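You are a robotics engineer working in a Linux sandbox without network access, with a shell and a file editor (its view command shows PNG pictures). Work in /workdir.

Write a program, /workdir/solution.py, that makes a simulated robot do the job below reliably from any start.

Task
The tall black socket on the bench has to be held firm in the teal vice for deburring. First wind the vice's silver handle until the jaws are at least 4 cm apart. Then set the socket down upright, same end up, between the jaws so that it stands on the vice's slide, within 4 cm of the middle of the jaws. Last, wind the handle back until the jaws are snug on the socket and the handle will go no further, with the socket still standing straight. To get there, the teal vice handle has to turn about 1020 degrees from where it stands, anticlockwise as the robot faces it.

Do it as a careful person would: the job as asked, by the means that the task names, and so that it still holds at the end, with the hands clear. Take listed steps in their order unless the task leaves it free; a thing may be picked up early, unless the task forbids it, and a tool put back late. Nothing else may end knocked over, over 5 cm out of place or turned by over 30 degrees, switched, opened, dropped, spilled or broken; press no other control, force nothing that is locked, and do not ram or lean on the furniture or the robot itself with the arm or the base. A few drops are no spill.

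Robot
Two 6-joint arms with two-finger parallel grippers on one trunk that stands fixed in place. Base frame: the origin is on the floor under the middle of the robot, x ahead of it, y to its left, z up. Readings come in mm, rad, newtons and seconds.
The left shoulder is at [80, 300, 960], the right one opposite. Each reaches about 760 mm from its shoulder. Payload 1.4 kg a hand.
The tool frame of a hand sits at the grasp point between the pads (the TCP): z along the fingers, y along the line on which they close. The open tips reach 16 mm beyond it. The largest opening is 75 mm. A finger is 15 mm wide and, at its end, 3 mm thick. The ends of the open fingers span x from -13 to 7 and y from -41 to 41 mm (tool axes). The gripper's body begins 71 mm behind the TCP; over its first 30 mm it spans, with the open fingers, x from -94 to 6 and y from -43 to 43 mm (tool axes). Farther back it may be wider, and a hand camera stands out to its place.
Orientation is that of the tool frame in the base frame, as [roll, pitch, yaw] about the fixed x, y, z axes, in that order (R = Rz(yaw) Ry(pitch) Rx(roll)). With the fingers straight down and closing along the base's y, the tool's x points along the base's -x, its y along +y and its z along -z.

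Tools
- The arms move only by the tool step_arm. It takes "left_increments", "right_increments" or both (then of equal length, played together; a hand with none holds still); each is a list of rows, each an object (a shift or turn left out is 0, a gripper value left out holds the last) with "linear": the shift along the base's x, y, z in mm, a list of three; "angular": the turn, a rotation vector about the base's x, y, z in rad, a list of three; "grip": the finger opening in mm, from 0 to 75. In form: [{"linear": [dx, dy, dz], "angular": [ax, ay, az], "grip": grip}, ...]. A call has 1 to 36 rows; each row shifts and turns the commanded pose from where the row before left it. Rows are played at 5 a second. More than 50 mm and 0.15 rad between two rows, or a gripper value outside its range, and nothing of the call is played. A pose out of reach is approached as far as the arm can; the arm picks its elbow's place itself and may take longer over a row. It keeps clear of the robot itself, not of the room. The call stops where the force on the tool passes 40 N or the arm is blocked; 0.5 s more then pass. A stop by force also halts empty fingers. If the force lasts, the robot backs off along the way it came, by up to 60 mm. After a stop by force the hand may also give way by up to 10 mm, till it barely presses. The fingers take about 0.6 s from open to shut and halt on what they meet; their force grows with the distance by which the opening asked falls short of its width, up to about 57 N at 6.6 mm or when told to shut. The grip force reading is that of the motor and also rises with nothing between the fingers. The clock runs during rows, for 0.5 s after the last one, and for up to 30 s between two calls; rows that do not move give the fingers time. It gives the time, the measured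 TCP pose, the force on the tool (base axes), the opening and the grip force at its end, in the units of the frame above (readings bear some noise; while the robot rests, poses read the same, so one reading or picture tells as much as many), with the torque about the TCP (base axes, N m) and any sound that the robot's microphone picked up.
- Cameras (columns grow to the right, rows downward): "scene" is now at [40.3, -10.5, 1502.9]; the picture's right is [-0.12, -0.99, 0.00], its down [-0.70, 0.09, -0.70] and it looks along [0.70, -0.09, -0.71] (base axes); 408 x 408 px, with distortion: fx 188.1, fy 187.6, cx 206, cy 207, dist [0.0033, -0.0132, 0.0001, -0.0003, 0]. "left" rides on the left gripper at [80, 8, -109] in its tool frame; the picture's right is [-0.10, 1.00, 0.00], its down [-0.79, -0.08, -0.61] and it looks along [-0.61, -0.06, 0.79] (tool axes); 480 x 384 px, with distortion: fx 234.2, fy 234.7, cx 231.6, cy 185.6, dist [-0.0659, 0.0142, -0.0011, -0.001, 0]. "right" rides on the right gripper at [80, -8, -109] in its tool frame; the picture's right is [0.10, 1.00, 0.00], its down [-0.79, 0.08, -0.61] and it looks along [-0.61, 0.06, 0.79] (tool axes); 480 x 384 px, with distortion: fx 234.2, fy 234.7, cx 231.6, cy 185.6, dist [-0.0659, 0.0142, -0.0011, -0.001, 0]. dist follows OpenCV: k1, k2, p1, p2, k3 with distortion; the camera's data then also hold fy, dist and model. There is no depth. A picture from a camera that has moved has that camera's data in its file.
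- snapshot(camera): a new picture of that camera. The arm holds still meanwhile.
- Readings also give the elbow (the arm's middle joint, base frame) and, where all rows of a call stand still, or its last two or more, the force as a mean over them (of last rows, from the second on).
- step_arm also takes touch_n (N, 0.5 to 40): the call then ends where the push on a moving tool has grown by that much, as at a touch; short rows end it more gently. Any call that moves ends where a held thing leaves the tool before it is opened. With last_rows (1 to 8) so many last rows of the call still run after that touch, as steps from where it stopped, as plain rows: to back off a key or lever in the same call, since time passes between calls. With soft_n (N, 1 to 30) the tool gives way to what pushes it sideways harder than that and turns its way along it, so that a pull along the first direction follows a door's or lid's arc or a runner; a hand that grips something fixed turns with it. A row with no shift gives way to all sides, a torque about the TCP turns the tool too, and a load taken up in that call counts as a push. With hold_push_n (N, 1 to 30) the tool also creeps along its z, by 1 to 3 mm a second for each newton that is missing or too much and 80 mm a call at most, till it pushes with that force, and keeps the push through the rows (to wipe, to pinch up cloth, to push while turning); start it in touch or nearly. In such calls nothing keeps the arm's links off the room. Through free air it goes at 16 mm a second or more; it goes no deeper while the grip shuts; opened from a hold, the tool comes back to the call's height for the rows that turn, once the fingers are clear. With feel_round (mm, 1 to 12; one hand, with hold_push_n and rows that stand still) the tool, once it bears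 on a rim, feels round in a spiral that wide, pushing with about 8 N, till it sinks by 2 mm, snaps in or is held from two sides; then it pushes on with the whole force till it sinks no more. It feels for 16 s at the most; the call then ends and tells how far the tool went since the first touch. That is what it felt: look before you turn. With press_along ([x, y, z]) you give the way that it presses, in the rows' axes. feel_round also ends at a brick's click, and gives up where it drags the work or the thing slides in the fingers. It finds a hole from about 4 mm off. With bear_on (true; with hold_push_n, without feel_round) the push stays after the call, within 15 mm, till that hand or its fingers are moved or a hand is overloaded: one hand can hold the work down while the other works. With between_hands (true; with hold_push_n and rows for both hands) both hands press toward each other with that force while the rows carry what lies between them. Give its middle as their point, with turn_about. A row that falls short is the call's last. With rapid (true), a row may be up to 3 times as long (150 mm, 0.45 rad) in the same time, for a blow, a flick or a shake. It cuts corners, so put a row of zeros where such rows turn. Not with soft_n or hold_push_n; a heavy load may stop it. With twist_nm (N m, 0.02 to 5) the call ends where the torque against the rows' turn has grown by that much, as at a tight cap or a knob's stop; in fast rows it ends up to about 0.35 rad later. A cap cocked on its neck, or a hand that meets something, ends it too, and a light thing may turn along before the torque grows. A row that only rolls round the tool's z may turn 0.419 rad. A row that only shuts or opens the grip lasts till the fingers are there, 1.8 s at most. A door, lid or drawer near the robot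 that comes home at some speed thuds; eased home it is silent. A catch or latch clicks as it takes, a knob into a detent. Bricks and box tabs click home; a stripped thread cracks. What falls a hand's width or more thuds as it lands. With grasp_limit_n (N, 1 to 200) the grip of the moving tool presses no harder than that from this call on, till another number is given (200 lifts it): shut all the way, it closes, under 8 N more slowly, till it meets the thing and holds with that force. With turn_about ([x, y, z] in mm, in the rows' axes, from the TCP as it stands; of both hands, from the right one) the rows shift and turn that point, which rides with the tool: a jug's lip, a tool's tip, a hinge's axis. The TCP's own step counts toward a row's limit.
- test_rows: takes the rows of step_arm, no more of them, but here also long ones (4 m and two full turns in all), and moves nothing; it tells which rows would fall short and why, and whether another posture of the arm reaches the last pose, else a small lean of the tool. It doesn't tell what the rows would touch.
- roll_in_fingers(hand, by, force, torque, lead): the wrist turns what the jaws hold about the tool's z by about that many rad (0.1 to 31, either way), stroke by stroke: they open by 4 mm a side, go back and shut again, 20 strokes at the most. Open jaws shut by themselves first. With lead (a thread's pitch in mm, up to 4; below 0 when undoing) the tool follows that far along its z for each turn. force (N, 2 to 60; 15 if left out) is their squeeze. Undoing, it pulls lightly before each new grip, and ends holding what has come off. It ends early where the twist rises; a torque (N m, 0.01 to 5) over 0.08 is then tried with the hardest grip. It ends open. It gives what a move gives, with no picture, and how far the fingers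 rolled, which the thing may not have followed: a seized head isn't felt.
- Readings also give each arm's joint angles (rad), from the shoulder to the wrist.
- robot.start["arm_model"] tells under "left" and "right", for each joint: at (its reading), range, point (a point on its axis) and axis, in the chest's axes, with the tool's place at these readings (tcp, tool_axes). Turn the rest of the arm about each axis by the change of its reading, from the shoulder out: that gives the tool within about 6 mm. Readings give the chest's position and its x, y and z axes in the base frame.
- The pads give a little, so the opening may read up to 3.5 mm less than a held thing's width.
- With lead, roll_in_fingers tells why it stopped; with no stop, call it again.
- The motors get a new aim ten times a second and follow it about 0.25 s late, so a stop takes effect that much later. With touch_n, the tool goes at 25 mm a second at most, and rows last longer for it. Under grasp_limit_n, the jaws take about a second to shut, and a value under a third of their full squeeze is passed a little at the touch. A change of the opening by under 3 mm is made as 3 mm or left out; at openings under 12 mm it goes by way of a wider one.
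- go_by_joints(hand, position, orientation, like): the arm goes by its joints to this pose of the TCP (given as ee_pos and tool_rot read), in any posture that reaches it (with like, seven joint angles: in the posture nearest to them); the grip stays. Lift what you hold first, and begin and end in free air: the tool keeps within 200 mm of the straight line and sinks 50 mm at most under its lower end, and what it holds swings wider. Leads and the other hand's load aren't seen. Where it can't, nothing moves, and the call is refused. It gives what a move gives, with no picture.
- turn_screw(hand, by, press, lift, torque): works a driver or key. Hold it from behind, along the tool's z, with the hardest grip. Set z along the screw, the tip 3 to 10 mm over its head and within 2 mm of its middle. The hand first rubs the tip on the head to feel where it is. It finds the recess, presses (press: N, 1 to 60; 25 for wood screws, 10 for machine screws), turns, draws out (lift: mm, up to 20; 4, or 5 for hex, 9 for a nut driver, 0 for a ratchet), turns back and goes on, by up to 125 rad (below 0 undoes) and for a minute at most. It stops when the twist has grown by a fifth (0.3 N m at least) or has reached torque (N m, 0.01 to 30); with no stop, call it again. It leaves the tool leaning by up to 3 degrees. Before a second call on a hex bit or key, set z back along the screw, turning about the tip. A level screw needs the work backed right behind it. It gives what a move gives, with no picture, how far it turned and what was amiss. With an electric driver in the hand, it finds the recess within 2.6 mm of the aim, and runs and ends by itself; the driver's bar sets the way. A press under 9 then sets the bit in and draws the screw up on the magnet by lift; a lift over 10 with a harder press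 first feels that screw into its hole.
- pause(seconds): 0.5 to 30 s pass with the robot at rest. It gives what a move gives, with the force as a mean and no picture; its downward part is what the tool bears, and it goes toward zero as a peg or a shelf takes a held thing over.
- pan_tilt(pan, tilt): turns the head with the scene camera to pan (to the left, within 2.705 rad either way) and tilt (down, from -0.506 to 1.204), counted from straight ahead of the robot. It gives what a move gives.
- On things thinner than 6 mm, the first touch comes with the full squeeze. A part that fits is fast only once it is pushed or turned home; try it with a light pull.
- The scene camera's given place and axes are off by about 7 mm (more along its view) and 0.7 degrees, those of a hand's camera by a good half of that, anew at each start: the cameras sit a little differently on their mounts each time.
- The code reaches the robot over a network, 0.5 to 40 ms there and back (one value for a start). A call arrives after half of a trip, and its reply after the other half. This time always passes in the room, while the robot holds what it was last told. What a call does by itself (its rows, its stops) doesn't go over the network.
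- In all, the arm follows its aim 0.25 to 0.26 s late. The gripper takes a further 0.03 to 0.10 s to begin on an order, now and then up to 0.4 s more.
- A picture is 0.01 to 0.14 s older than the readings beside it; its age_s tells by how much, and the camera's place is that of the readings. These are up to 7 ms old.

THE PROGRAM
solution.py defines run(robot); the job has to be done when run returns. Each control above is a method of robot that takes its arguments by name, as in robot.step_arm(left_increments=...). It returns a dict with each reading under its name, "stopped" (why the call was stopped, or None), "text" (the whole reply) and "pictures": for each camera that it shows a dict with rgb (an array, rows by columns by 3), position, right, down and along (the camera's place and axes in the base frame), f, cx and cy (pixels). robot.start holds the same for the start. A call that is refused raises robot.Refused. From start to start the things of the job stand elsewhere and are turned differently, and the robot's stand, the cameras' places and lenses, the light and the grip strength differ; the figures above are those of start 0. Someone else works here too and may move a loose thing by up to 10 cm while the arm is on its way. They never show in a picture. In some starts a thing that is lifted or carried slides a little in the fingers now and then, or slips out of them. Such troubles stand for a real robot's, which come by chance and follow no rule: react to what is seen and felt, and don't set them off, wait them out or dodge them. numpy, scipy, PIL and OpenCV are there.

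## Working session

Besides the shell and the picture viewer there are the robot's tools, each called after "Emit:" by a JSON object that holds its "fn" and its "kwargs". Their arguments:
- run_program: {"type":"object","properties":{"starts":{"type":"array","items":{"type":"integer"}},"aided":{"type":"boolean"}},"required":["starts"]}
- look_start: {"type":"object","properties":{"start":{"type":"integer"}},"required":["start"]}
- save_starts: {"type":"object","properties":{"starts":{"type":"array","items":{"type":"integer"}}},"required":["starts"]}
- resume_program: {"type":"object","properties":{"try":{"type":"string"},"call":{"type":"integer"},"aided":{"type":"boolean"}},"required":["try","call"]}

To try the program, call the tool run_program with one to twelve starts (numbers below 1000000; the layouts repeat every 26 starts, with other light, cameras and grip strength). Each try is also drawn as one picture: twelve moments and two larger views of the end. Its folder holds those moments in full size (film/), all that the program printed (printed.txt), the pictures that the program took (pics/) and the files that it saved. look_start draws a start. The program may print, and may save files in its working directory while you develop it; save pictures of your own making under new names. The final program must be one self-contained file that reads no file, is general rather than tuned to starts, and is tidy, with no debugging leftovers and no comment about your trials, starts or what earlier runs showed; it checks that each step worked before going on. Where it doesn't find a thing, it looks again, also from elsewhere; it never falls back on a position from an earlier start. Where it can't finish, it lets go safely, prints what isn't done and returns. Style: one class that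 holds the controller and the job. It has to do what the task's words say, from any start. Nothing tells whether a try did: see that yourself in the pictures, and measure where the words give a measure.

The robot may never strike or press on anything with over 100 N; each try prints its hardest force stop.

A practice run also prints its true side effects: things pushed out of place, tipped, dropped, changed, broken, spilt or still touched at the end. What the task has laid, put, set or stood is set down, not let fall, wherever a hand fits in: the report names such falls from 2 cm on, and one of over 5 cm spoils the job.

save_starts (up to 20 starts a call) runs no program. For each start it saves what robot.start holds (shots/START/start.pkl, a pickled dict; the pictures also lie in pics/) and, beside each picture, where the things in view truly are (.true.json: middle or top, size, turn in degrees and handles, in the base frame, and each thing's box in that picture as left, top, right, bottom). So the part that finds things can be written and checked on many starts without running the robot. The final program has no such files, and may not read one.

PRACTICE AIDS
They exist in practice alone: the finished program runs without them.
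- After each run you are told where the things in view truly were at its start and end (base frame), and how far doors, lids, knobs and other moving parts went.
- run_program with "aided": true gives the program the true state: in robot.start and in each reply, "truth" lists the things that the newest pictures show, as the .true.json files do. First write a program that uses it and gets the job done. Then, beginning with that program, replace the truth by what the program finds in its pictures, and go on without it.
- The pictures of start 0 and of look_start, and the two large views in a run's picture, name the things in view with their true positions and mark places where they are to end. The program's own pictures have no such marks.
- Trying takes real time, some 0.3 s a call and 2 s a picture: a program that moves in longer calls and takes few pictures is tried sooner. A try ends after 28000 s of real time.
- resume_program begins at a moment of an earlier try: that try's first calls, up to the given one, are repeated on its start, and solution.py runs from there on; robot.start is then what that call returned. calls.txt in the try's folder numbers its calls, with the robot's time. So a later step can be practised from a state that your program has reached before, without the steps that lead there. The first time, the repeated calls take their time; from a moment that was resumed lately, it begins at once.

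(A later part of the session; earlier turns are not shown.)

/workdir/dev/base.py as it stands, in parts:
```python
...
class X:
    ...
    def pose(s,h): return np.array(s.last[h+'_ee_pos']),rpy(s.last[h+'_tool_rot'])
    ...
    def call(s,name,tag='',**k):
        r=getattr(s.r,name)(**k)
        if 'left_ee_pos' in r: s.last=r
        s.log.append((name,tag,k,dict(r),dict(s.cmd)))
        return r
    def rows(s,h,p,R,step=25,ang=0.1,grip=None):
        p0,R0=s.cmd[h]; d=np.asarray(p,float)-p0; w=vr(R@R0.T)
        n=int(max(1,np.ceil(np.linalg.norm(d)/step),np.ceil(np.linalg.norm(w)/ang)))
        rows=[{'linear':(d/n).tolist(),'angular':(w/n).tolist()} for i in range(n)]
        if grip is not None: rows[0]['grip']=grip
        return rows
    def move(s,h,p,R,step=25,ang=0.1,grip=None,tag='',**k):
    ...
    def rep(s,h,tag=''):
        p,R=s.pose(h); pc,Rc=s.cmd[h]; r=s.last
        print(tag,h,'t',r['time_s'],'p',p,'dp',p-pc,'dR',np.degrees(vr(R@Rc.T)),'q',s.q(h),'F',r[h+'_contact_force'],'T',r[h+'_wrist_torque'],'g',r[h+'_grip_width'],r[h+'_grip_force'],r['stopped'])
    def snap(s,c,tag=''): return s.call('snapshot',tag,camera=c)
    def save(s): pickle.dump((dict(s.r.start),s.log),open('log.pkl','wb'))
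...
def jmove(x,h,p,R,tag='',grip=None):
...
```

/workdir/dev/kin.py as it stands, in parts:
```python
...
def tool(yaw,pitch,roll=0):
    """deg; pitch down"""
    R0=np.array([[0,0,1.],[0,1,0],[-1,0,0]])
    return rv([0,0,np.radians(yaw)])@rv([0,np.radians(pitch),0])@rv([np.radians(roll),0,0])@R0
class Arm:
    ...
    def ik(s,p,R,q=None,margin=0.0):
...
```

View /workdir/m1.png

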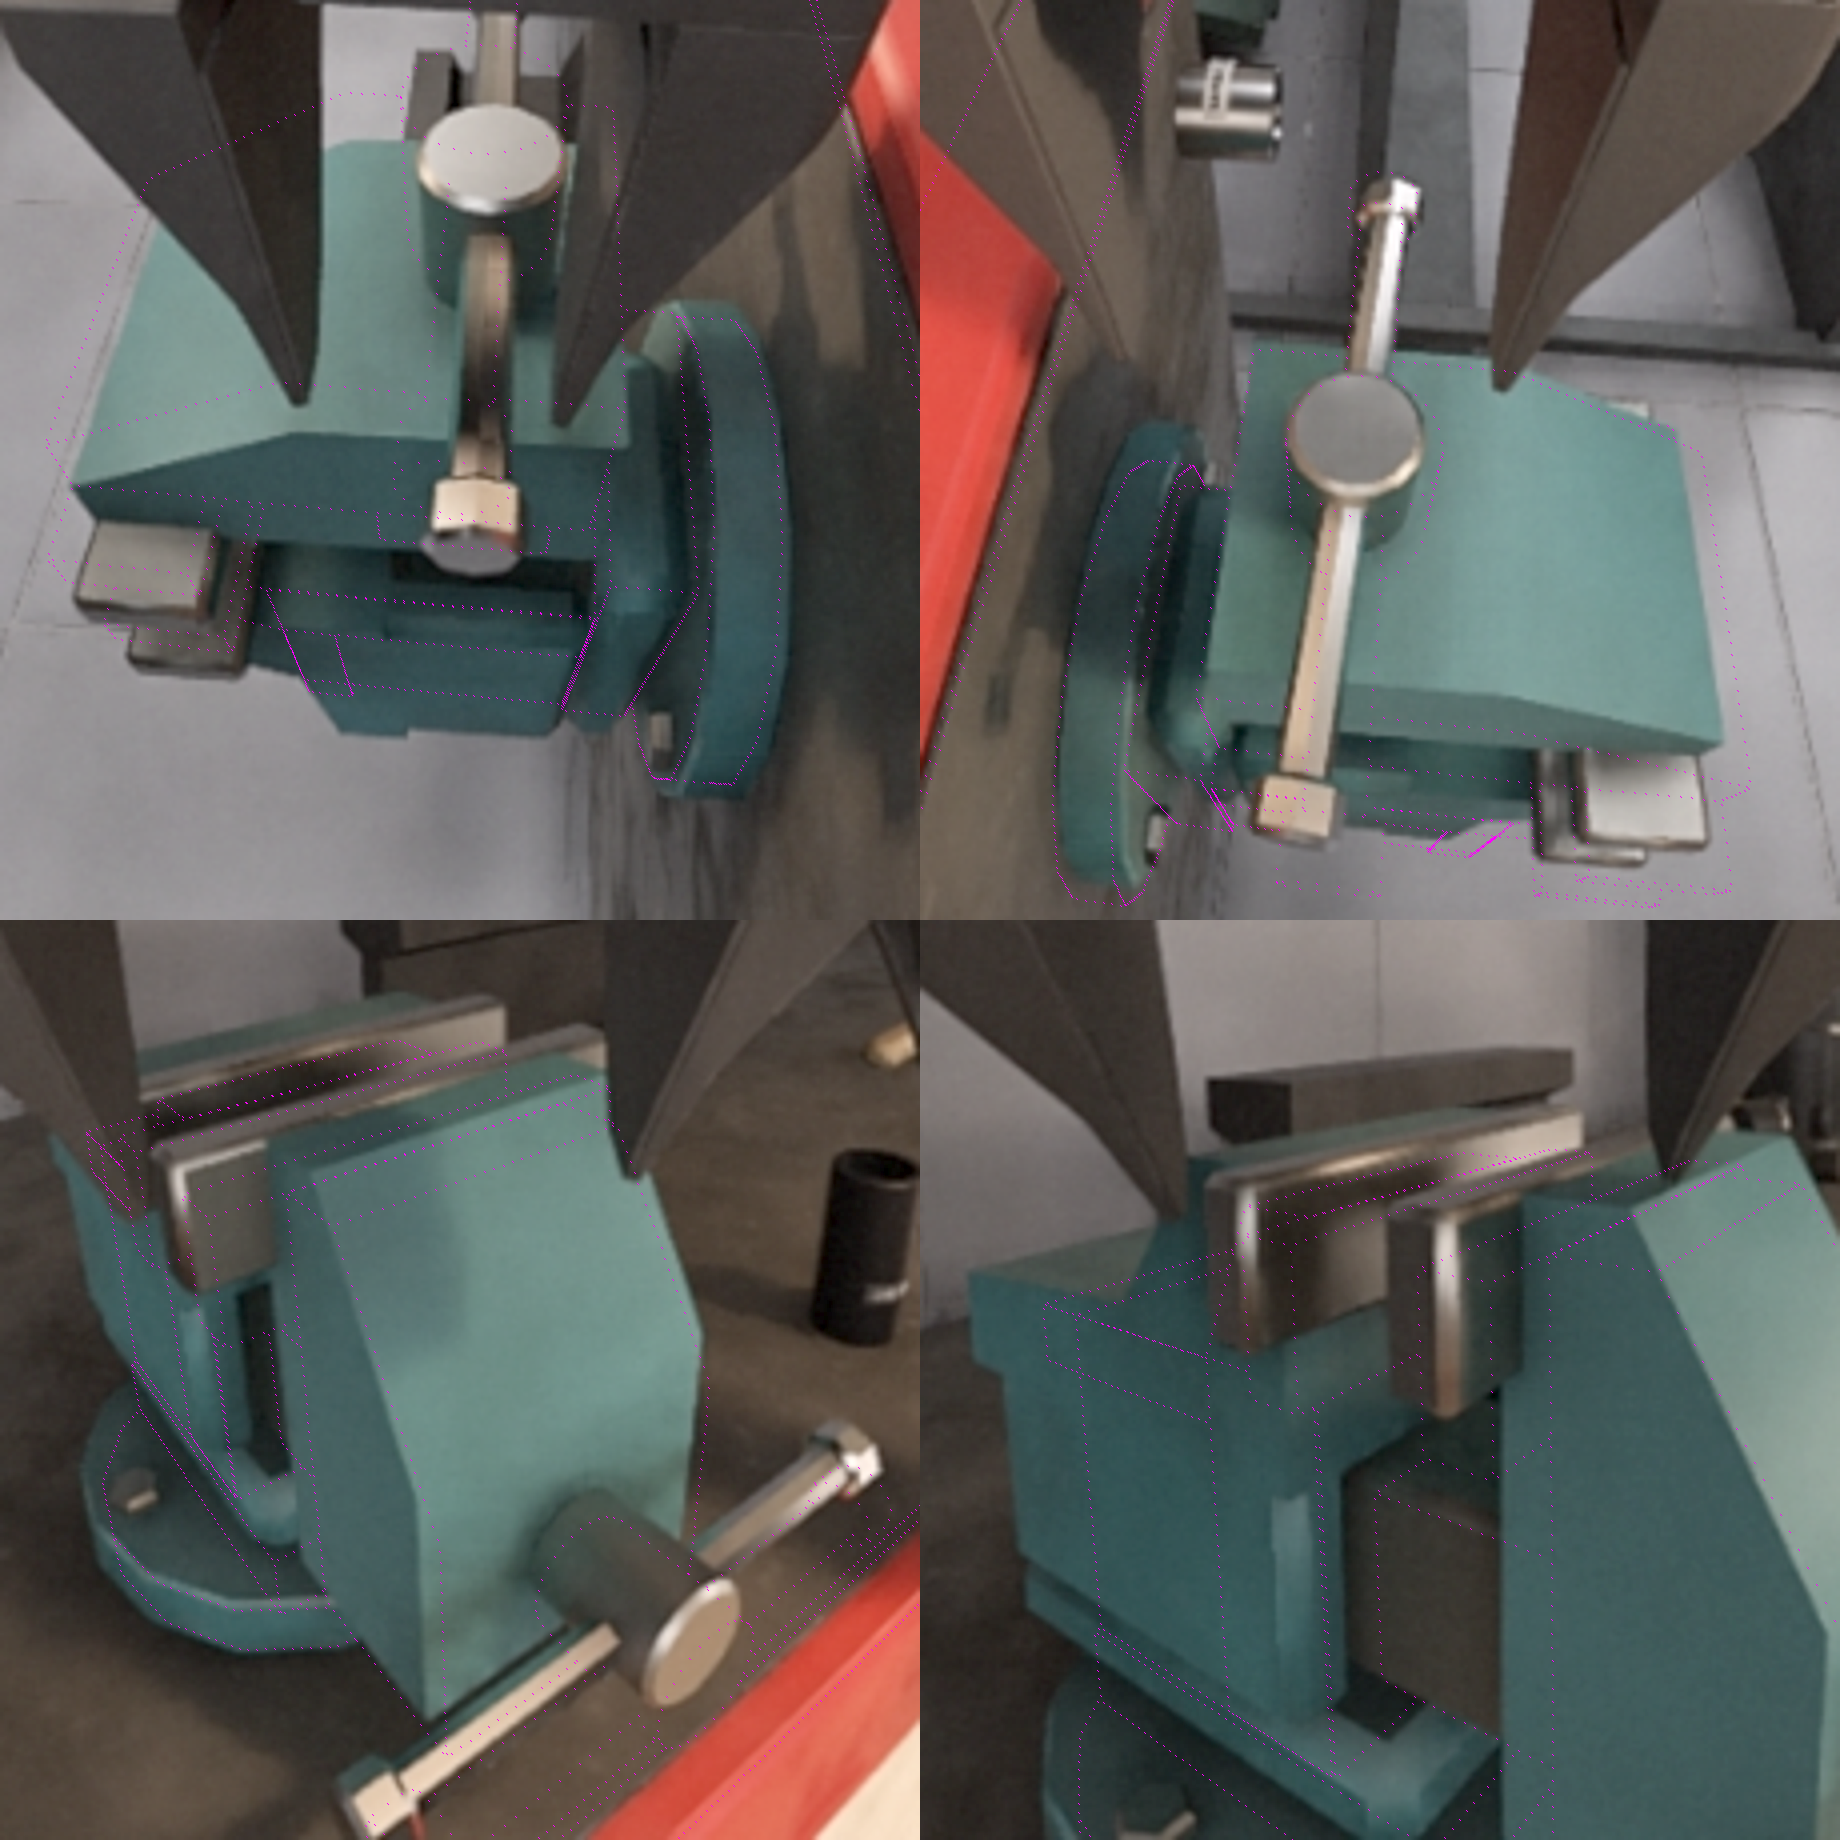

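```bash
cd /workdir && cat > dev/e3.py <<'EOF'
def run(robot):
    x=X(robot); T={}
    def see(c,tag=''):
        r=x.snap(c,tag)
        for t in r['truth']: T[t['name']]=t
        s=[t for t in r['truth'] if t['name']=='impact socket']
        hh=[t for t in r['truth'] if t['name']=='teal vice handle']
        print('   see',c,tag,[(t['centre'],t['tilt']) for t in s],[t['now'] for t in hh])
    def stop(r,h):
        if r['stopped']: x.cmd[h]=x.pose(h); print('STOP',r['text'].split('\n')[-1])
    def fine(h,p,R,tag='',n=2):
        for i in range(n):
            pm,Rm=x.pose(h); pc,Rc=x.cmd[h]
            if np.linalg.norm(p-pm)<1.2: break
            stop(x.move(h,pc+p-pm,R@Rm.T@Rc,tag=tag+' fine'),h); print('      err',x.pose(h)[0]-p)
    def rel(h,d,tag='',**k):
        pc,Rc=x.cmd[h]; stop(x.move(h,pc+d,Rc,tag=tag,**k),h)
    try:
        for t in robot.start['truth']: T[t['name']]=t
        H0=np.array(T['teal vice handle']['centre'])-[3,0,0]
        h='right'
        def P(roll,back,a):
            R=tool(0,0,roll); return H0+[-back-(a-1620)/60,0,0]+R[:,0]*44,R
        def arc(a,b,back,a0,a1,grip=None,**k):
            n=int(np.ceil(abs(b-a)/7.5)); rows=[]
            for t in np.linspace(0,1,n+1)[1:]:
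                p,R=P(a+(b-a)*t,back,a0+(a1-a0)*t); rows+=x.rows(h,p,R,50,0.15); x.cmd[h]=(p,R)
            r=x.call('step_arm','arc',**{h+'_increments':rows+[{}]*2},**k); x.rep(h,f'arc {a} {b}'); stop(r,h); return r
        def stroke(a,sg,**k):
            jmove(x,h,*P(90*sg,50,a),'stand',grip=40); see(h,'stand')
            x.move(h,*P(90*sg,4,a),tag='in'); rel(h,0,'shut',grip=0)
            r=arc(90*sg,-90*sg,4,a,a+180*sg,**k)
            return r
        def leave():
            x.cmd[h]=x.pose(h); rel(h,0,'open',grip=40); rel(h,np.array([-46,0,0]),'out')
        jmove(x,h,H0+[-130,-150,30],tool(10,30),'pre'); see(h,'pre')
        a=1620
        for k in range(7 if False else 6):
            stroke(a,1); a+=180; leave()
        stroke(a,1); a+=180; leave(); see(h,'opened')
        S=np.array(T['impact socket']['centre']); Gl=H0+[90,0,0]
        def yaw(h,p): return np.degrees(np.arctan2(p[1]-x.A[h].pt[0][1],p[0]-60))
        def ok(h,p,th): 
            return x.A[h].ik(p,tool(yaw(h,p),th),margin=0.04)[1]<1
        plan=[(th,g) for th in range(26,0,-2) for g in('right','left') if ok(g,np.r_[S[:2]+[5,0],905],th) and ok(g,np.r_[Gl[:2],1015],th)]
        th,g=plan[0]; print('PLAN',th,g)
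        jmove(x,h,[400,-300,950],tool(0,40),'park',grip=75)
        if g=='left': jmove(x,g,H0+[-130,50,60],tool(-30,40),'pre')
        for it in range(3):
            S=np.array(T['impact socket']['centre']); R=tool(yaw(g,S),th); f=tool(yaw(g,S),0)[:,2]
            p=np.r_[S[:2],903]-4*f
            jmove(x,g,p-70*f+[0,0,20],R,'pregrasp'); see(g,'pregrasp'); see('scene')
            if np.linalg.norm(T['impact socket']['centre']-S)<4: break
        x.move(g,p,R,tag='grasp'); fine(g,p,R); see(g,'at')
        if np.linalg.norm(T['impact socket']['centre']-S)>10: print('MOVED LATE'); return
        rel(g,0,'shut',grip=0); see(g,'shut')
        rel(g,np.array([0,0,25]),'lift1'); see(g,'lift1')
        rel(g,np.array([0,0,95]),'lift2'); see(g,'lift2')
        sg=-1 if g=='right' else 1
        R=tool(yaw(g,Gl),th); f=tool(yaw(g,Gl),0)[:,2]
        p=np.r_[Gl[:2],1018]-4*f
        jmove(x,g,p+[-60,sg*110,0],R,'far'); see(g,'far')
        x.move(g,p+[0,sg*90,0],R,tag='side'); fine(g,p+[0,sg*90,0],R); see(g,'side')
        if x.last[g+'_grip_width']<25: print('DROPPED'); see('scene'); return
        S=np.array(T['impact socket']['centre']); print('socket off',S-Gl)
        rel(g,np.array([Gl[0]-S[0],0,0]),'x'); see(g,'side')
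        rel(g,np.array([0,-sg*40,0]),'enter',step=10); see(g,'enter')
        rel(g,np.array([0,-sg*45,0]),'enter',step=10); see(g,'enter')
        for k in range(5):
            rel(g,np.array([0,0,-6]),'down',step=3); see(g,'down')
        rel(g,0,'open',grip=48); see(g,'open')
        rel(g,np.array([0,0,40])-30*f,'up'); see(g,'up')
        rel(g,-110*f,'back'); see(g,'back'); see('scene')
        jmove(x,g,[400,300*sg,950],tool(0,40),'park',grip=75)
        jmove(x,h,H0+[-130,-150,30],tool(10,30),'pre')
        for k in range(6):
            r=stroke(a,-1,twist_nm=0.8); a-=180; see(h,'end')
            if r['stopped'] or 'twist' in r['text']: print(r['text']); break
            leave()
        leave(); see(h,'done')
    finally: x.save()
EOF
cat dev/kin.py dev/base.py dev/e3.py > solution.py
```

```text
(no output)
```

Emit:
{"fn": "run_program", "kwargs": {"starts": [2], "aided": true}}

```text
start 2: the program ran to its end; ended at 266 s after 139 calls; force stops 1, the hardest at 41 N; side effects: none; picture: runs/007_start2/film.png
truly, at the start (base frame, mm): teal vice handle middle [533.0, 70.0, 915.0], turned to 1620.0 degrees (shut 0.0, open 2880.0); impact socket middle [610.0, -150.0, 877.0], turned -90.0 degrees; teal vice jaws top [630.0, 70.0, 937.0], turned -90.0 degrees; socket middle [600.0, 251.0, 859.0], turned -90.0 degrees; teal vice jaw middle [622.0, 70.0, 930.0], slid to 27.0 (shut 0.0, open 48.0)
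truly, at the end (base frame, mm): teal vice handle middle [526.0, 70.0, 915.0], turned to 2089.5 degrees (shut 0.0, open 2880.0); impact socket middle [625.0, 67.0, 974.0], turned -75.0 degrees; teal vice jaws top [630.0, 70.0, 937.0], turned -90.0 degrees; teal vice jaw middle [614.0, 70.0, 930.0], slid to 34.8 (shut 0.0, open 48.0); socket middle [600.0, 251.0, 859.0], turned -90.0 degrees
truly, parts that move: teal vice handle turns from 0 (shut) to 2880 (open) degrees: 1620 at the start, 1619.6 to 2700.9 on the way, 2089.5 at the end; teal vice jaw slides from 0 (shut) to 48 (open) mm: 27 at the start, 27 to 45 on the way, 34.8 at the end
 T [0.19, -0.06, -0.09] g 39.7 0.0 None
stand right t 258.1 p [469.4  43.8 853.4] dp [ -1.58  17.82 -61.58] dR [-10.09  -5.35  -2.21] q [ 1.01  1.27  1.63 -1.51  2.6  -1.91] F [1.2, 3.9, -3.0] T [-0.03, 0.02, -0.03] g 39.7 0.2 None
   see right stand [([625.0, 67.0, 974.0], 0)] [2092.8]
in right t 259.4 p [515.1  41.8 870.3] dp [ -1.9  15.8 -44.7] dR [-8.43 -6.97 -2.58] q [ 0.93  1.28  1.5  -1.42  2.52 -1.89] F [-2.8, -2.9, 3.6] T [0.04, -0.03, -0.03] g 39.7 0.0 None
shut right t 260.9 p [513.9  37.7 856.1] dp [ -3.1  11.7 -58.9] dR [-10.48  -5.26  -3.1 ] q [ 0.93  1.3   1.5  -1.4   2.54 -1.89] F [-3.1, -1.5, 0.6] T [-0.07, 0.11, 0.03] g 0.0 40.0 None
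arc -90 90 right t 263.2 p [512.7  41.9 841.4] dp [ -7.3 -72.1 -73.6] dR [-139.44   11.51   -9.59] q [ 0.94  1.25  1.45 -1.29  2.7  -1.01] F [-1.0, -1.7, 1.7] T [-0.2, 0.1, -0.1] g 0.0 40.1 stopped in row 9 (right hand): the torque grew by the amount asked; the commanded pose is now the measured one
STOP stopped in row 9 (right hand): the torque grew by the amount asked; the commanded pose is now the measured one
   see right end [([625.0, 67.0, 974.0], 0)] [2089.3]
time_s: 263.2
left_ee_pos: [398.4, 301.2, 886.3]
left_tool_rot: [-3.134, 0.005, 3.142]
left_contact_force: [0.8, 0.2, 1.2]
left_wrist_torque: [-0.02, -0.03, -0.01]
left_grip_width: 75.0
left_grip_force: 0.0
left_joint angles: [-0.005, 0.466, 0.0, 1.623, 1.047, 1.564, -0.007]
left_elbow: [198.1, 301.0, 1195.8]
right_ee_pos: [512.7, 41.9, 841.4]
right_tool_rot: [-1.482, 0.702, -1.703]
right_contact_force: [-1.0, -1.7, 1.7]
right_wrist_torque: [-0.2, 0.1, -0.1]
right_grip_width: 0.0
right_grip_force: 40.1
right_joint angles: [0.944, 1.251, 0.0, 1.45, -1.293, 2.7, -1.012]
right_elbow: [218.9, -81.1, 1043.0]
right joints allow a turn about the tool's z of: [2.269, -1.047]
chest position: [0.1, 0.1, 959.8]
chest axes: [[1.0, 0.0, 0.0], [0.0, 1.0, 0.0], [0.0, 0.0, 1.0]]
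head pan, tilt: [0.01, 0.969]
stops so far: 1, the hardest at 41 N
stopped in row 9 (right hand): the torque grew by the amount asked; the commanded pose is now the measured one
open right t 265.0 p [509.7  33.6 856.2] dp [-3.  -8.3 14.8] dR [ 3.27 -2.1  -3.82] q [ 0.94  1.24  1.45 -1.36  2.77 -1.03] F [-8.2, -7.9, 6.1] T [-0.07, -0.18, 0.29] g 39.1 0.1 None
out right t 266.4 p [469.9  48.  839.3] dp [ 3.2  6.1 -2.1] dR [ 1.44 -0.48  0.94] q [ 1.02  1.22  1.58 -1.42  2.76 -1.02] F [0.6, 0.9, -1.3] T [-0.08, 0.06, 0.0] g 40.0 0.2 None
   see right done [([625.0, 67.0, 974.0], 0)] [2089.5]
```

```bash
cd /workdir; sed -n '32,200p' runs/007_start2/printed.txt | cut -c1-215 | head -120
```

```text
   see right stand [([610.0, -150.0, 877.0], 0)] [2339.1]
in right t 84.0 p [509.7  93.3 920.7] dp [ -4.3 -20.7   5.7] dR [0.11 1.8  7.69] q [ 0.84  0.85  1.92 -1.15  2.28  1.6 ] F [-8.3, -3.0, 2.2] T [-0.02, 0.12, -0.12] g 39.4 0.0 None
shut right t 85.3 p [509.3  93.4 912.5] dp [ -4.7 -20.6  -2.5] dR [-1.31  3.2   7.88] q [ 0.84  0.85  1.92 -1.12  2.28  1.6 ] F [-6.3, -2.1, 1.7] T [-0.07, -0.05, -0.13] g 23.2 52.0 None
arc 90 -90 right t 91.1 p [505.3  38.5 913.4] dp [-5.7 12.5 -1.6] dR [-0.52  0.    2.39] q [ 0.93  0.96  1.75 -1.14  2.46 -1.58] F [-5.0, 3.7, 0.4] T [0.03, 0.18, 0.07] g 8.4 52.3 None
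open right t 92.4 p [517.4  -0.7 918.4] dp [ 12.1 -39.2   5. ] dR [ 0.59 -1.22 -8.36] q [ 0.88  0.96  1.75 -1.18  2.56 -1.6 ] F [-1.6, -2.1, 1.4] T [0.04, 0.04, 0.08] g 39.4 0.1 None
out right t 93.7 p [473.2  -0.4 914.1] dp [ 13.9 -38.9   0.7] dR [ 0.48 -1.11 -8.7 ] q [ 0.96  0.92  1.89 -1.28  2.64 -1.61] F [3.1, 2.5, -2.6] T [0.03, 0.04, 0.06] g 39.4 0.0 None
stand right t 101.1 p [477.1  76.1 927. ] dp [ 12.1 -37.9  12. ] dR [0.92 1.41 9.02] q [ 0.87  0.76  2.1  -1.26  2.28  1.61] F [-1.1, 2.3, 1.6] T [-0.12, 0.06, -0.04] g 39.4 0.0 None
   see right stand [([610.0, -150.0, 877.0], 0)] [2519.5]
in right t 102.3 p [492.3  78.2 924.1] dp [-18.7 -35.8   9.1] dR [0.86 1.41 9.42] q [ 0.84  0.79  2.04 -1.24  2.25  1.61] F [-1.1, 0.0, -0.4] T [0.0, -0.02, 0.0] g 39.4 0.0 stopped in row 4 (right hand): the force o
shut right t 103.8 p [491.7  78.4 923.5] dp [-19.3 -35.6   8.5] dR [0.8  1.4  9.59] q [ 0.84  0.79  2.04 -1.24  2.24  1.61] F [-1.3, -0.3, 0.9] T [0.0, -0.02, -0.02] g 0.0 35.3 None
arc 90 -90 right t 109.5 p [492.3 -12.7 924.5] dp [-15.7 -38.7   9.5] dR [ 0.69 -1.37 -9.59] q [ 0.92  0.91  1.84 -1.23  2.65 -1.6 ] F [-2.2, -4.1, 2.7] T [-0.01, 0.05, 0.03] g 0.0 34.9 None
open right t 111.3 p [492.8 -13.6 924.7] dp [ 0.5 -0.9  0.2] dR [ 0.11 -0.02 -0.11] q [ 0.91  0.91  1.84 -1.23  2.65 -1.6 ] F [0.2, 0.3, 0.7] T [-0.01, -0.01, -0.01] g 40.0 0.1 None
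out right t 112.6 p [447.6 -11.4 916.8] dp [ 1.3  1.3 -7.7] dR [-0.33  0.46  0.12] q [ 1.    0.88  1.96 -1.31  2.74 -1.6 ] F [2.6, 2.5, -2.0] T [-0.01, 0.04, 0.04] g 40.0 0.0 None
stand right t 120.0 p [462.3 113.8 917.1] dp [ 0.3 -0.2  2.1] dR [ 0.11  0.01 -0.39] q [ 1.    0.89  1.9  -1.22  2.58  1.57] F [0.6, 1.3, -0.1] T [0.0, 0.0, -0.04] g 40.0 0.0 None
   see right stand [([610.0, -150.0, 877.0], 0)] [2519.3]
in right t 121.4 p [507.  116.2 919.1] dp [-1.   2.2  4.1] dR [ 0.4  -0.5  -0.22] q [ 0.93  0.95  1.76 -1.15  2.5   1.57] F [-3.5, -2.9, 2.8] T [0.03, -0.03, -0.03] g 40.0 0.1 None
shut right t 122.9 p [507.1 117.  913.4] dp [-0.9  3.  -1.6] dR [-0.52  0.41 -0.1 ] q [ 0.93  0.95  1.75 -1.12  2.5   1.57] F [-2.3, -1.8, 0.5] T [0.16, 0.01, -0.15] g 8.7 52.1 None
arc 90 -90 right t 128.7 p [504.4  28.5 912.6] dp [-0.6  2.5 -2.4] dR [0.92 0.01 0.1 ] q [ 0.93  0.96  1.76 -1.15  2.5  -1.55] F [-0.2, 0.3, 1.4] T [0.11, 0.23, 0.14] g 8.7 51.8 None
open right t 130.0 p [504.4  28.5 912.9] dp [0.  0.  0.3] dR [-0.4 -0.   0. ] q [ 0.93  0.96  1.76 -1.15  2.5  -1.56] F [0.9, 1.6, 0.0] T [0.07, 0.04, 0.02] g 39.7 0.1 None
out right t 131.3 p [459.8  27.9 906.8] dp [ 1.4 -0.6 -5.8] dR [-1.32  0.63  0.17] q [ 1.01  0.91  1.9  -1.22  2.58 -1.56] F [2.5, 1.5, -2.4] T [0.0, 0.06, 0.04] g 39.7 0.0 None
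   see right opened [([610.0, -150.0, 877.0], 0)] [2698.0]
PLAN 26 right
park right t 137.2 p [ 404.8 -301.   951.8] dp [ 4.8  -1.    1.81] dR [-1.25 -0.61  0.8 ] q [ 0.   -0.28  2.4   0.14  1.58 -0.02] F [3.2, 1.3, -0.1] T [-0.04, -0.08, -0.01] g 74.7 0.0 None
pregrasp right t 139.5 p [ 535.6 -172.5  922.7] dp [-3.   -3.04 -0.3 ] dR [-0.96  0.44  0.13] q [ 0.26  0.27  2.15 -0.38  1.57 -0.01] F [-3.2, -1.3, 0.7] T [0.01, 0.04, 0.03] g 74.7 0.1 None
   see right pregrasp [([610.0, -150.0, 877.0], 0)] [2698.0]
   see scene  [([610.0, -150.0, 877.0], 0)] [2698.0]
grasp right t 141.1 p [ 605.1 -154.2  907.1] dp [-1.04 -3.15  4.1 ] dR [-0.64 -0.72  0.07] q [ 0.26  0.53  1.85 -0.37  1.57 -0.01] F [-5.0, -1.1, 0.9] T [0.02, -0.07, -0.05] g 74.7 0.1 None
 fine right t 142.2 p [ 606.2 -152.2  901.3] dp [-0.98 -4.3   2.4 ] dR [-0.95 -0.69  0.13] q [ 0.27  0.55  1.84 -0.36  1.57 -0.01] F [-3.4, -2.7, 0.0] T [-0.03, -0.01, 0.02] g 74.7 0.0 None
      err [ 0.06 -1.15 -1.7 ]
 fine right t 143.3 p [ 607.2 -150.8  902.8] dp [ 0.08 -4.04  2.2 ] dR [-0.96 -0.81  0.02] q [ 0.27  0.55  1.83 -0.36  1.57  0.  ] F [-2.5, -0.7, 0.6] T [-0.02, -0.05, 0.01] g 74.7 0.1 None
      err [ 1.06  0.25 -0.2 ]
   see right at [([610.0, -150.0, 877.0], 0)] [2698.0]
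shut right t 144.9 p [ 606.8 -150.4  902.7] dp [-0.32 -3.64  2.1 ] dR [-1.1  -0.67  0.1 ] q [ 0.27  0.55  1.83 -0.36  1.57  0.  ] F [-3.3, -0.7, -0.3] T [0.0, -0.12, 0.02] g 33.2 51.8 None
   see right shut [([610.0, -150.0, 878.0], 0)] [2698.0]
lift1 right t 146.1 p [ 601.8 -152.   905.1] dp [ -5.32  -5.24 -20.5 ] dR [-1.91  2.26  0.02] q [ 0.27  0.54  1.8  -0.26  1.57 -0.  ] F [0.6, -0.4, -4.2] T [0.01, -0.17, -0.01] g 33.2 52.0 None
   see right lift1 [([603.0, -152.0, 878.0], 3)] [2698.0]
lift2 right t 147.8 p [ 596.5 -153.2  982.5] dp [-10.62  -6.44 -38.1 ] dR [-2.71  5.78  0.03] q [0.27 0.43 1.58 0.13 1.57 0.  ] F [6.2, 0.9, -3.4] T [-0.08, 0.12, 0.06] g 33.2 51.9 None
   see right lift2 [([596.0, -153.0, 954.0], 7)] [2698.0]
far right t 149.6 p [547.3 -48.9 981.8] dp [ -9.35  -6.69 -36.19] dR [-3.08  5.38 -0.24] q [ 0.45  0.4   1.63  0.11  1.45 -0.07] F [5.1, 1.7, -2.6] T [-0.02, 0.12, 0.0] g 33.2 51.8 None
   see right far [([547.0, -47.0, 953.0], 7)] [2698.0]
side right t 151.2 p [605.5 -27.5 990.1] dp [-11.16  -5.3  -27.9 ] dR [-2.55  4.08 -0.29] q [ 0.43  0.63  1.27  0.21  1.45 -0.07] F [-7.7, -2.3, -4.7] T [0.02, -0.01, -0.06] g 33.2 52.0 None
 fine right t 152.5 p [ 616.1  -23.  1013. ] dp [-11.72  -6.09 -32.9 ] dR [-3.37  4.98 -0.07] q [ 0.43  0.64  1.21  0.2   1.43 -0.07] F [-6.6, -2.8, -5.2] T [-0.04, 0.02, -0.07] g 33.2 51.8 None
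      err [-0.56 -0.8  -5.  ]
 fine right t 153.6 p [ 619.7  -21.2 1018.4] dp [ -8.69  -5.09 -32.5 ] dR [-3.37  4.71  0.05] q [ 0.43  0.64  1.21  0.18  1.44 -0.07] F [-0.5, 0.3, -2.3] T [-0.06, 0.08, -0.01] g 33.2 52.0 None
      err [3.04 1.   0.4 ]
   see right side [([621.0, -16.0, 990.0], 0)] [2698.0]
socket off [  1. -86.  75.]
x right t 154.8 p [ 619.6  -21.1 1018.4] dp [ -7.79  -4.99 -32.5 ] dR [-3.37  4.71  0.05] q [ 0.43  0.64  1.21  0.18  1.44 -0.07] F [2.7, 0.7, -1.1] T [-0.06, 0.06, 0.0] g 33.2 52.0 None
   see right side [([621.0, -16.0, 990.0], 0)] [2698.0]
enter right t 156.6 p [ 619.1   17.5 1021.1] dp [ -8.29  -6.39 -29.8 ] dR [-3.28  3.94  0.4 ] q [ 0.5   0.71  1.09  0.21  1.49 -0.05] F [-7.6, -3.6, -3.8] T [-0.04, -0.07, 0.04] g 33.2 52.2 None
   see right enter [([622.0, 21.0, 993.0], 1)] [2698.0]
enter right t 158.5 p [ 621.    61.3 1021.2] dp [ -6.39  -7.59 -29.7 ] dR [-3.7   3.78  0.42] q [ 0.57  0.85  0.85  0.31  1.56 -0.02] F [0.3, -1.9, -1.9] T [-0.03, 0.04, 0.06] g 33.2 51.9 None
   see right enter [([624.0, 65.0, 992.0], 1)] [2698.0]
down right t 159.9 p [ 620.8   61.4 1016.1] dp [ -6.59  -7.49 -28.8 ] dR [-3.84  3.96  0.48] q [ 0.57  0.85  0.87  0.3   1.56 -0.02] F [1.4, 0.7, -0.6] T [-0.09, 0.04, 0.09] g 33.2 51.9 None
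   see right down [([624.0, 65.0, 987.0], 1)] [2698.0]
down right t 161.3 p [ 620.7   61.6 1009. ] dp [ -6.69  -7.29 -29.9 ] dR [-3.94  4.1   0.48] q [ 0.57  0.85  0.89  0.28  1.56 -0.02] F [2.6, 1.0, 0.4] T [-0.07, 0.06, 0.03] g 33.2 52.0 None
   see right down [([624.0, 65.0, 980.0], 1)] [2698.0]
down right t 162.6 p [ 620.8   61.9 1008.7] dp [ -6.59  -6.99 -24.2 ] dR [-3.53  3.62  0.35] q [ 0.57  0.84  0.92  0.25  1.56 -0.02] F [4.9, 2.2, 3.5] T [-0.04, 0.02, 0.03] g 33.2 52.0 None
   see right down [([624.0, 65.0, 980.0], 1)] [2698.0]
down right t 164.0 p [ 621.    61.9 1008.5] dp [ -6.39  -6.99 -18.4 ] dR [-3.12  3.07  0.23] q [ 0.57  0.83  0.94  0.22  1.56 -0.02] F [3.0, 2.5, 1.5] T [-0.05, 0.12, 0.07] g 33.2 52.0 None
   see right down [([624.0, 65.0, 980.0], 2)] [2698.0]
down right t 165.4 p [ 621.3   62.4 1008.4] dp [ -6.09  -6.49 -12.5 ] dR [-2.9   2.87  0.22] q [ 0.57  0.83  0.96  0.21  1.56 -0.02] F [3.5, 1.1, 3.3] T [-0.04, 0.13, 0.05] g 33.2 52.4 None
   see right down [([625.0, 66.0, 980.0], 2)] [2698.0]
open right t 166.7 p [ 618.9   64.3 1010.8] dp [ -8.49  -4.59 -10.1 ] dR [-1.99  3.15  0.29] q [ 0.57  0.82  0.96  0.2   1.55 -0.01] F [0.9, 0.5, 3.0] T [0.03, 0.29, -0.01] g 46.5 0.1 None
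   see right open [([622.0, 67.0, 974.0], 0)] [2698.0]
up right t 168.3 p [ 604.1   53.7 1058.8] dp [ 1.74  1.35 -2.1 ] dR [-0.4  -0.13  0.31] q [ 0.57  0.68  1.06  0.18  1.56 -0.01] F [5.4, 3.1, 1.1] T [0.04, 0.01, 0.04] g 48.0 0.1 None
   see right up [([622.0, 67.0, 974.0], 0)] [2698.0]
back right t 170.2 p [ 512.    -7.2 1057.3] dp [ 1.43  1.08 -3.6 ] dR [-0.79  0.22  0.28] q [ 0.57  0.23  1.72 -0.02  1.56 -0.01] F [4.3, 2.1, 1.0] T [0.04, 0.09, -0.01] g 48.0 0.0 None
   see right back [([622.0, 67.0, 974.0], 0)] [2698.0]
   see scene  [([622.0, 67.0, 974.0], 0)] [2698.0]
park right t 173.9 p [ 403.7 -300.4  953.4] dp [ 3.7  -0.4   3.41] dR [-0.96 -0.6   0.64] q [ 0.   -0.29  2.4   0.15  1.57 -0.02] F [2.3, 0.3, 0.4] T [0.0, -0.07, 0.0] g 75.0 0.1 None
pre right t 176.6 p [397.9 -84.  944. ] dp [-2.1 -4.  -1. ] dR [-1.29  0.75  0.68] q [ 0.73 -0.04  2.32 -0.09  2.04  0.29] F [-2.3, -3.2, -0.6] T [-0.06, 0.03, 0.05] g 75.0 0.0 None
stand right t 181.4 p [460.5  24.  917.7] dp [ 1.52 -1.97  2.72] dR [-0.98  0.02 -0.01] q [ 1.    0.88  1.92 -1.23  2.57 -1.59] F [-0.7, -2.5, 1.7] T [-0.08, 0.06, 0.05] g 40.0 0.2 None
   see right stand [([622.0, 67.0, 974.0], 0)] [2698.0]
in right t 182.7 p [505.2  24.4 921.1] dp [ 0.2 -1.6  6.1] dR [-0.52 -0.5  -0.07] q [ 0.92  0.94  1.78 -1.16  2.5  -1.59] F [-2.4, -2.9, 1.0] T [-0.01, -0.05, -0.04] g 40.0 0.2 None
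shut right t 184.4 p [505.   24.6 914.9] dp [ 0.  -1.4 -0.1] dR [-1.89  0.59 -0.14] q [ 0.92  0.94  1.78 -1.13  2.5  -1.59] F [-2.1, -2.0, 1.3] T [0.01, 0.1, -0.17] g 8.7 51.6 None
arc -90 90 right t 192.6 p [506.5 120.9 911.6] dp [-1.5  6.9 -3.4] dR [-2.7   0.65  2.  ] q [ 0.92  0.95  1.76 -1.11  2.46  1.54] F [4.0, 4.1, -0.6] T [-0.01, -0.03, -0.08] g 8.7 52.4 None
   see right end [([625.0, 67.0, 974.0], 0)] [2521.9]
open right t 194.3 p [506.6 121.1 911.4] dp [ 0.1  0.2 -0.2] dR [-0.11 -0.    0.06] q [ 0.92  0.95  1.76 -1.12  2.46  1.54] F [-0.8, -0.6, 0.6] T [0.03, 0.01, 0.04] g 39.7 0.0 None
out right t 195.7 p [463.5 113.4 906.3] dp [ 3.  -7.5 -5.3] dR [ 0.8   0.13 -1.72] q [ 1.    0.9   1.9  -1.21  2.56  1.56] F [2.9, 3.0, -2.2] T [-0.08, 0.04, 0.07] g 39.7 0.1 None
stand right t 202.9 p [462.4  18.9 914.3] dp [ 0.42 -7.07 -0.68] dR [1.76 0.62 2.12] q [ 0.99  0.86  1.97 -1.24  2.52 -1.52] F [1.6, 2.7, -1.8] T [0.06, -0.03, -0.06] g 39.7 0.0 None
   see right stand [([625.0, 67.0, 974.0], 0)] [2521.9]
in right t 204.2 p [506.2  16.6 923.9] dp [-1.8 -9.4  8.9] dR [ 2.41 -0.06  1.99] q [ 0.91  0.89  1.85 -1.17  2.44 -1.53] F [-2.9, -2.9, 1.5] T [0.1, -0.07, -0.01] g 39.7 0.1 None
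shut right t 205.8 p [506.3  16.7 912.9] dp [-1.7 -9.3 -2.1] dR [0.19 1.79 2.28] q [ 0.9   0.9   1.85 -1.12  2.44 -1.53] F [-0.7, -1.5, 0.6] T [-0.11, 0.03, -0.02] g 8.4 52.4 None
arc -90 90 right t 213.9 p [508.5 125.1 913.4] dp [-2.5 11.1 -1.6] dR [-0.11 -0.11  3.68] q [ 0.92  0.96  1.75 -1.14  2.42  1.57] F [6.5, 6.2, 0.3] T [-0.05, -0.09, 0.12] g 8.4 51.9 None
   see right end [([625.0, 67.0, 974.0], 0)] [2339.5]
open right t 215.2 p [511.  108.3 910.6] dp [  2.5 -16.8  -2.8] dR [ 0.51  0.13 -4.98] q [ 0.92  0.96  1.76 -1.15  2.51  1.58] F [1.6, 3.2, -3.2] T [-0.11, 0.04, 0.04] g 39.4 0.1 None
out right t 216.6 p [467.7 106.2 910.6] dp [  5.2 -18.9  -2.8] dR [ 0.68  0.24 -5.5 ] q [ 0.99  0.91  1.9  -1.23  2.59  1.58] F [2.4, 2.7, -3.7] T [-0.07, 0.05, 0.04] g 39.4 0.1 None
stand right t 224.0 p [467.6   9.1 915.9] dp [  2.62 -16.87   0.92] dR [1.98 0.52 5.78] q [ 0.95  0.82  2.05 -1.29  2.42 -1.53] F [0.6, 2.3, -2.6] T [0.03, -0.08, -0.01] g 39.4 0.0 None
   see right stand [([625.0, 67.0, 974.0], 0)] [2339.5]
in right t 225.3 p [510.4   7.2 925.1] dp [ -0.6 -18.8  10.1] dR [2.29 0.13 5.77] q [ 0.87  0.85  1.92 -1.2   2.34 -1.53] F [-3.4, -2.3, 1.3] T [0.03, -0.04, -0.05] g 39.4 0.1 None
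shut right t 226.7 p [510.5   6.6 914.6] dp [ -0.5 -19.4  -0.4] dR [-0.21  2.01  5.66] q [ 0.87  0.86  1.92 -1.16  2.34 -1.54] F [-1.9, 0.3, -0.6] T [-0.12, -0.23, -0.2] g 8.7 51.8 None
arc -90 90 right t 235.2 p [511.  131.  898.7] dp [ -3.   17.  -16.3] dR [-3.31  2.16  5.04] q [ 0.91  0.98  1.72 -1.07  2.4   1.56] F [17.0, 16.9, -0.8] T [-0.2, 0.04, 0.11] g 9.9 51.8 None
   see right end [([625.0, 67.0, 974.0], 0)] [2174.5]
open right t 236.7 p [515.7  99.4 911. ] dp [  4.7 -31.6  12.3] dR [ 3.73 -2.12 -9.97] q [ 0.91  0.97  1.75 -1.13  2.57  1.59] F [1.1, 1.6, 0.3] T [-0.05, 0.1, 0.08] g 40.0 0.0 None
out right t 238.0 p [473.   95.6 912.5] dp [  8.  -35.4  13.8] dR [  4.41  -2.31 -10.44] q [ 0.99  0.91  1.89 -1.23  2.65  1.59] F [2.9, 3.0, -3.3] T [-0.01, 0.02, 0.08] g 40.0 0.1 None
right hand out of reach, approached as far as the arm can row 8 (row 8: joint 4 at its end (1 is at the shoulder); short by 4.0 mm and 0.052 rad)
stand right t 240.2 p [471.8  81.3 896.4] dp [  3.82  55.32 -18.58] dR [139.08  -5.89   6.56] q [ 0.97  0.96  1.92 -1.51  2.58  0.69] F [-0.5, -0.4, 1.8] T [-0.04, 0.06, -0.05] g 40.0 0.1 None
   see right stand [([625.0, 67.0, 974.0], 0)] [2174.2]
in right t 241.5 p [517.5  78.4 901.6] dp [  3.5  52.4 -13.4] dR [139.4   -6.38   7.43] q [ 0.89  1.    1.79 -1.42  2.49  0.7 ] F [-3.3, -2.6, 2.8] T [0.02, -0.06, -0.06] g 40.0 0.0 None
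shut right t 242.9 p [517.8  81.1 904.5] dp [  3.8  55.1 -10.5] dR [139.88  -5.81   8.29] q [ 0.89  1.    1.79 -1.43  2.48  0.71] F [-3.0, -1.5, 1.8] T [0.04, 0.27, -0.26] g 27.3 51.6 None
arc -90 90 right t 245.8 p [519.7  89.2 916.8] dp [  2.7 -24.8   1.8] dR [ 41.9  -11.01  -9.74] q [ 0.93  1.23  1.51 -1.44  2.71  2.07] F [-13.7, -15.9, 13.8] T [-0.36, 1.06, 0.83] g 31.0 52.1 None
   see right end [([625.0, 67.0, 974.0], 0)] [2093.3]
open right t 247.4 p [521.5  92.3 914.2] dp [ 1.8  3.1 -2.6] dR [-0.2   0.28  0.46] q [ 0.93  1.23  1.5  -1.42  2.7   2.08] F [-7.2, -8.5, 9.0] T [-0.12, -0.04, -0.09] g 40.9 4.8 None
out right t 248.7 p [474.8 108.  872.8] dp [  1.1  18.8 -44. ] dR [-8.9   5.89  4.33] q [ 1.01  1.21  1.66 -1.4   2.72  2.05] F [-1.2, -0.3, 4.0] T [0.19, -0.06, -0.09] g 39.7 0.0 None
stand right t 258.1 p [469.4  43.8 853.4] dp [ -1.58  17.82 -61.58] dR [-10.09  -5.35  -2.21] q [ 1.01  1.27  1.63 -1.51  2.6  -1.91] F [1.2, 3.9, -3.0] T [-0.03, 0.02, -0.03] g 39.7 0.2 None
   see right stand [([625.0, 67.0, 974.0], 0)] [2092.8]
in right t 259.4 p [515.1  41.8 870.3] dp [ -1.9  15.8 -44.7] dR [-8.43 -6.97 -2.58] q [ 0.93  1.28  1.5  -1.42  2.52 -1.89] F [-2.8, -2.9, 3.6] T [0.04, -0.03, -0.03] g 39.7 0.0 None
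shut right t 260.9 p [513.9  37.7 856.1] dp [ -3.1  11.7 -58.9] dR [-10.48  -5.26  -3.1 ] q [ 0.93  1.3   1.5  -1.4   2.54 -1.89] F [-3.1, -1.5, 0.6] T [-0.07, 0.11, 0.03] g 0.0 40.0 None
arc -90 90 right t 263.2 p [512.7  41.9 841.4] dp [ -7.3 -72.1 -73.6] dR [-139.44   11.51   -9.59] q [ 0.94  1.25  1.45 -1.29  2.7  -1.01] F [-1.0, -1.7, 1.7] T [-0.2, 0.1, -0.1] g 0.0 40.1 stopped in row 9 (right h
STOP stopped in row 9 (right hand): the torque grew by the amount asked; the commanded pose is now the measured one
   see right end [([625.0, 67.0, 974.0], 0)] [2089.3]
time_s: 263.2
left_ee_pos: [398.4, 301.2, 886.3]
left_tool_rot: [-3.134, 0.005, 3.142]
left_contact_force: [0.8, 0.2, 1.2]
left_wrist_torque: [-0.02, -0.03, -0.01]
left_grip_width: 75.0
left_grip_force: 0.0
left_joint angles: [-0.005, 0.466, 0.0, 1.623, 1.047, 1.564, -0.007]
```

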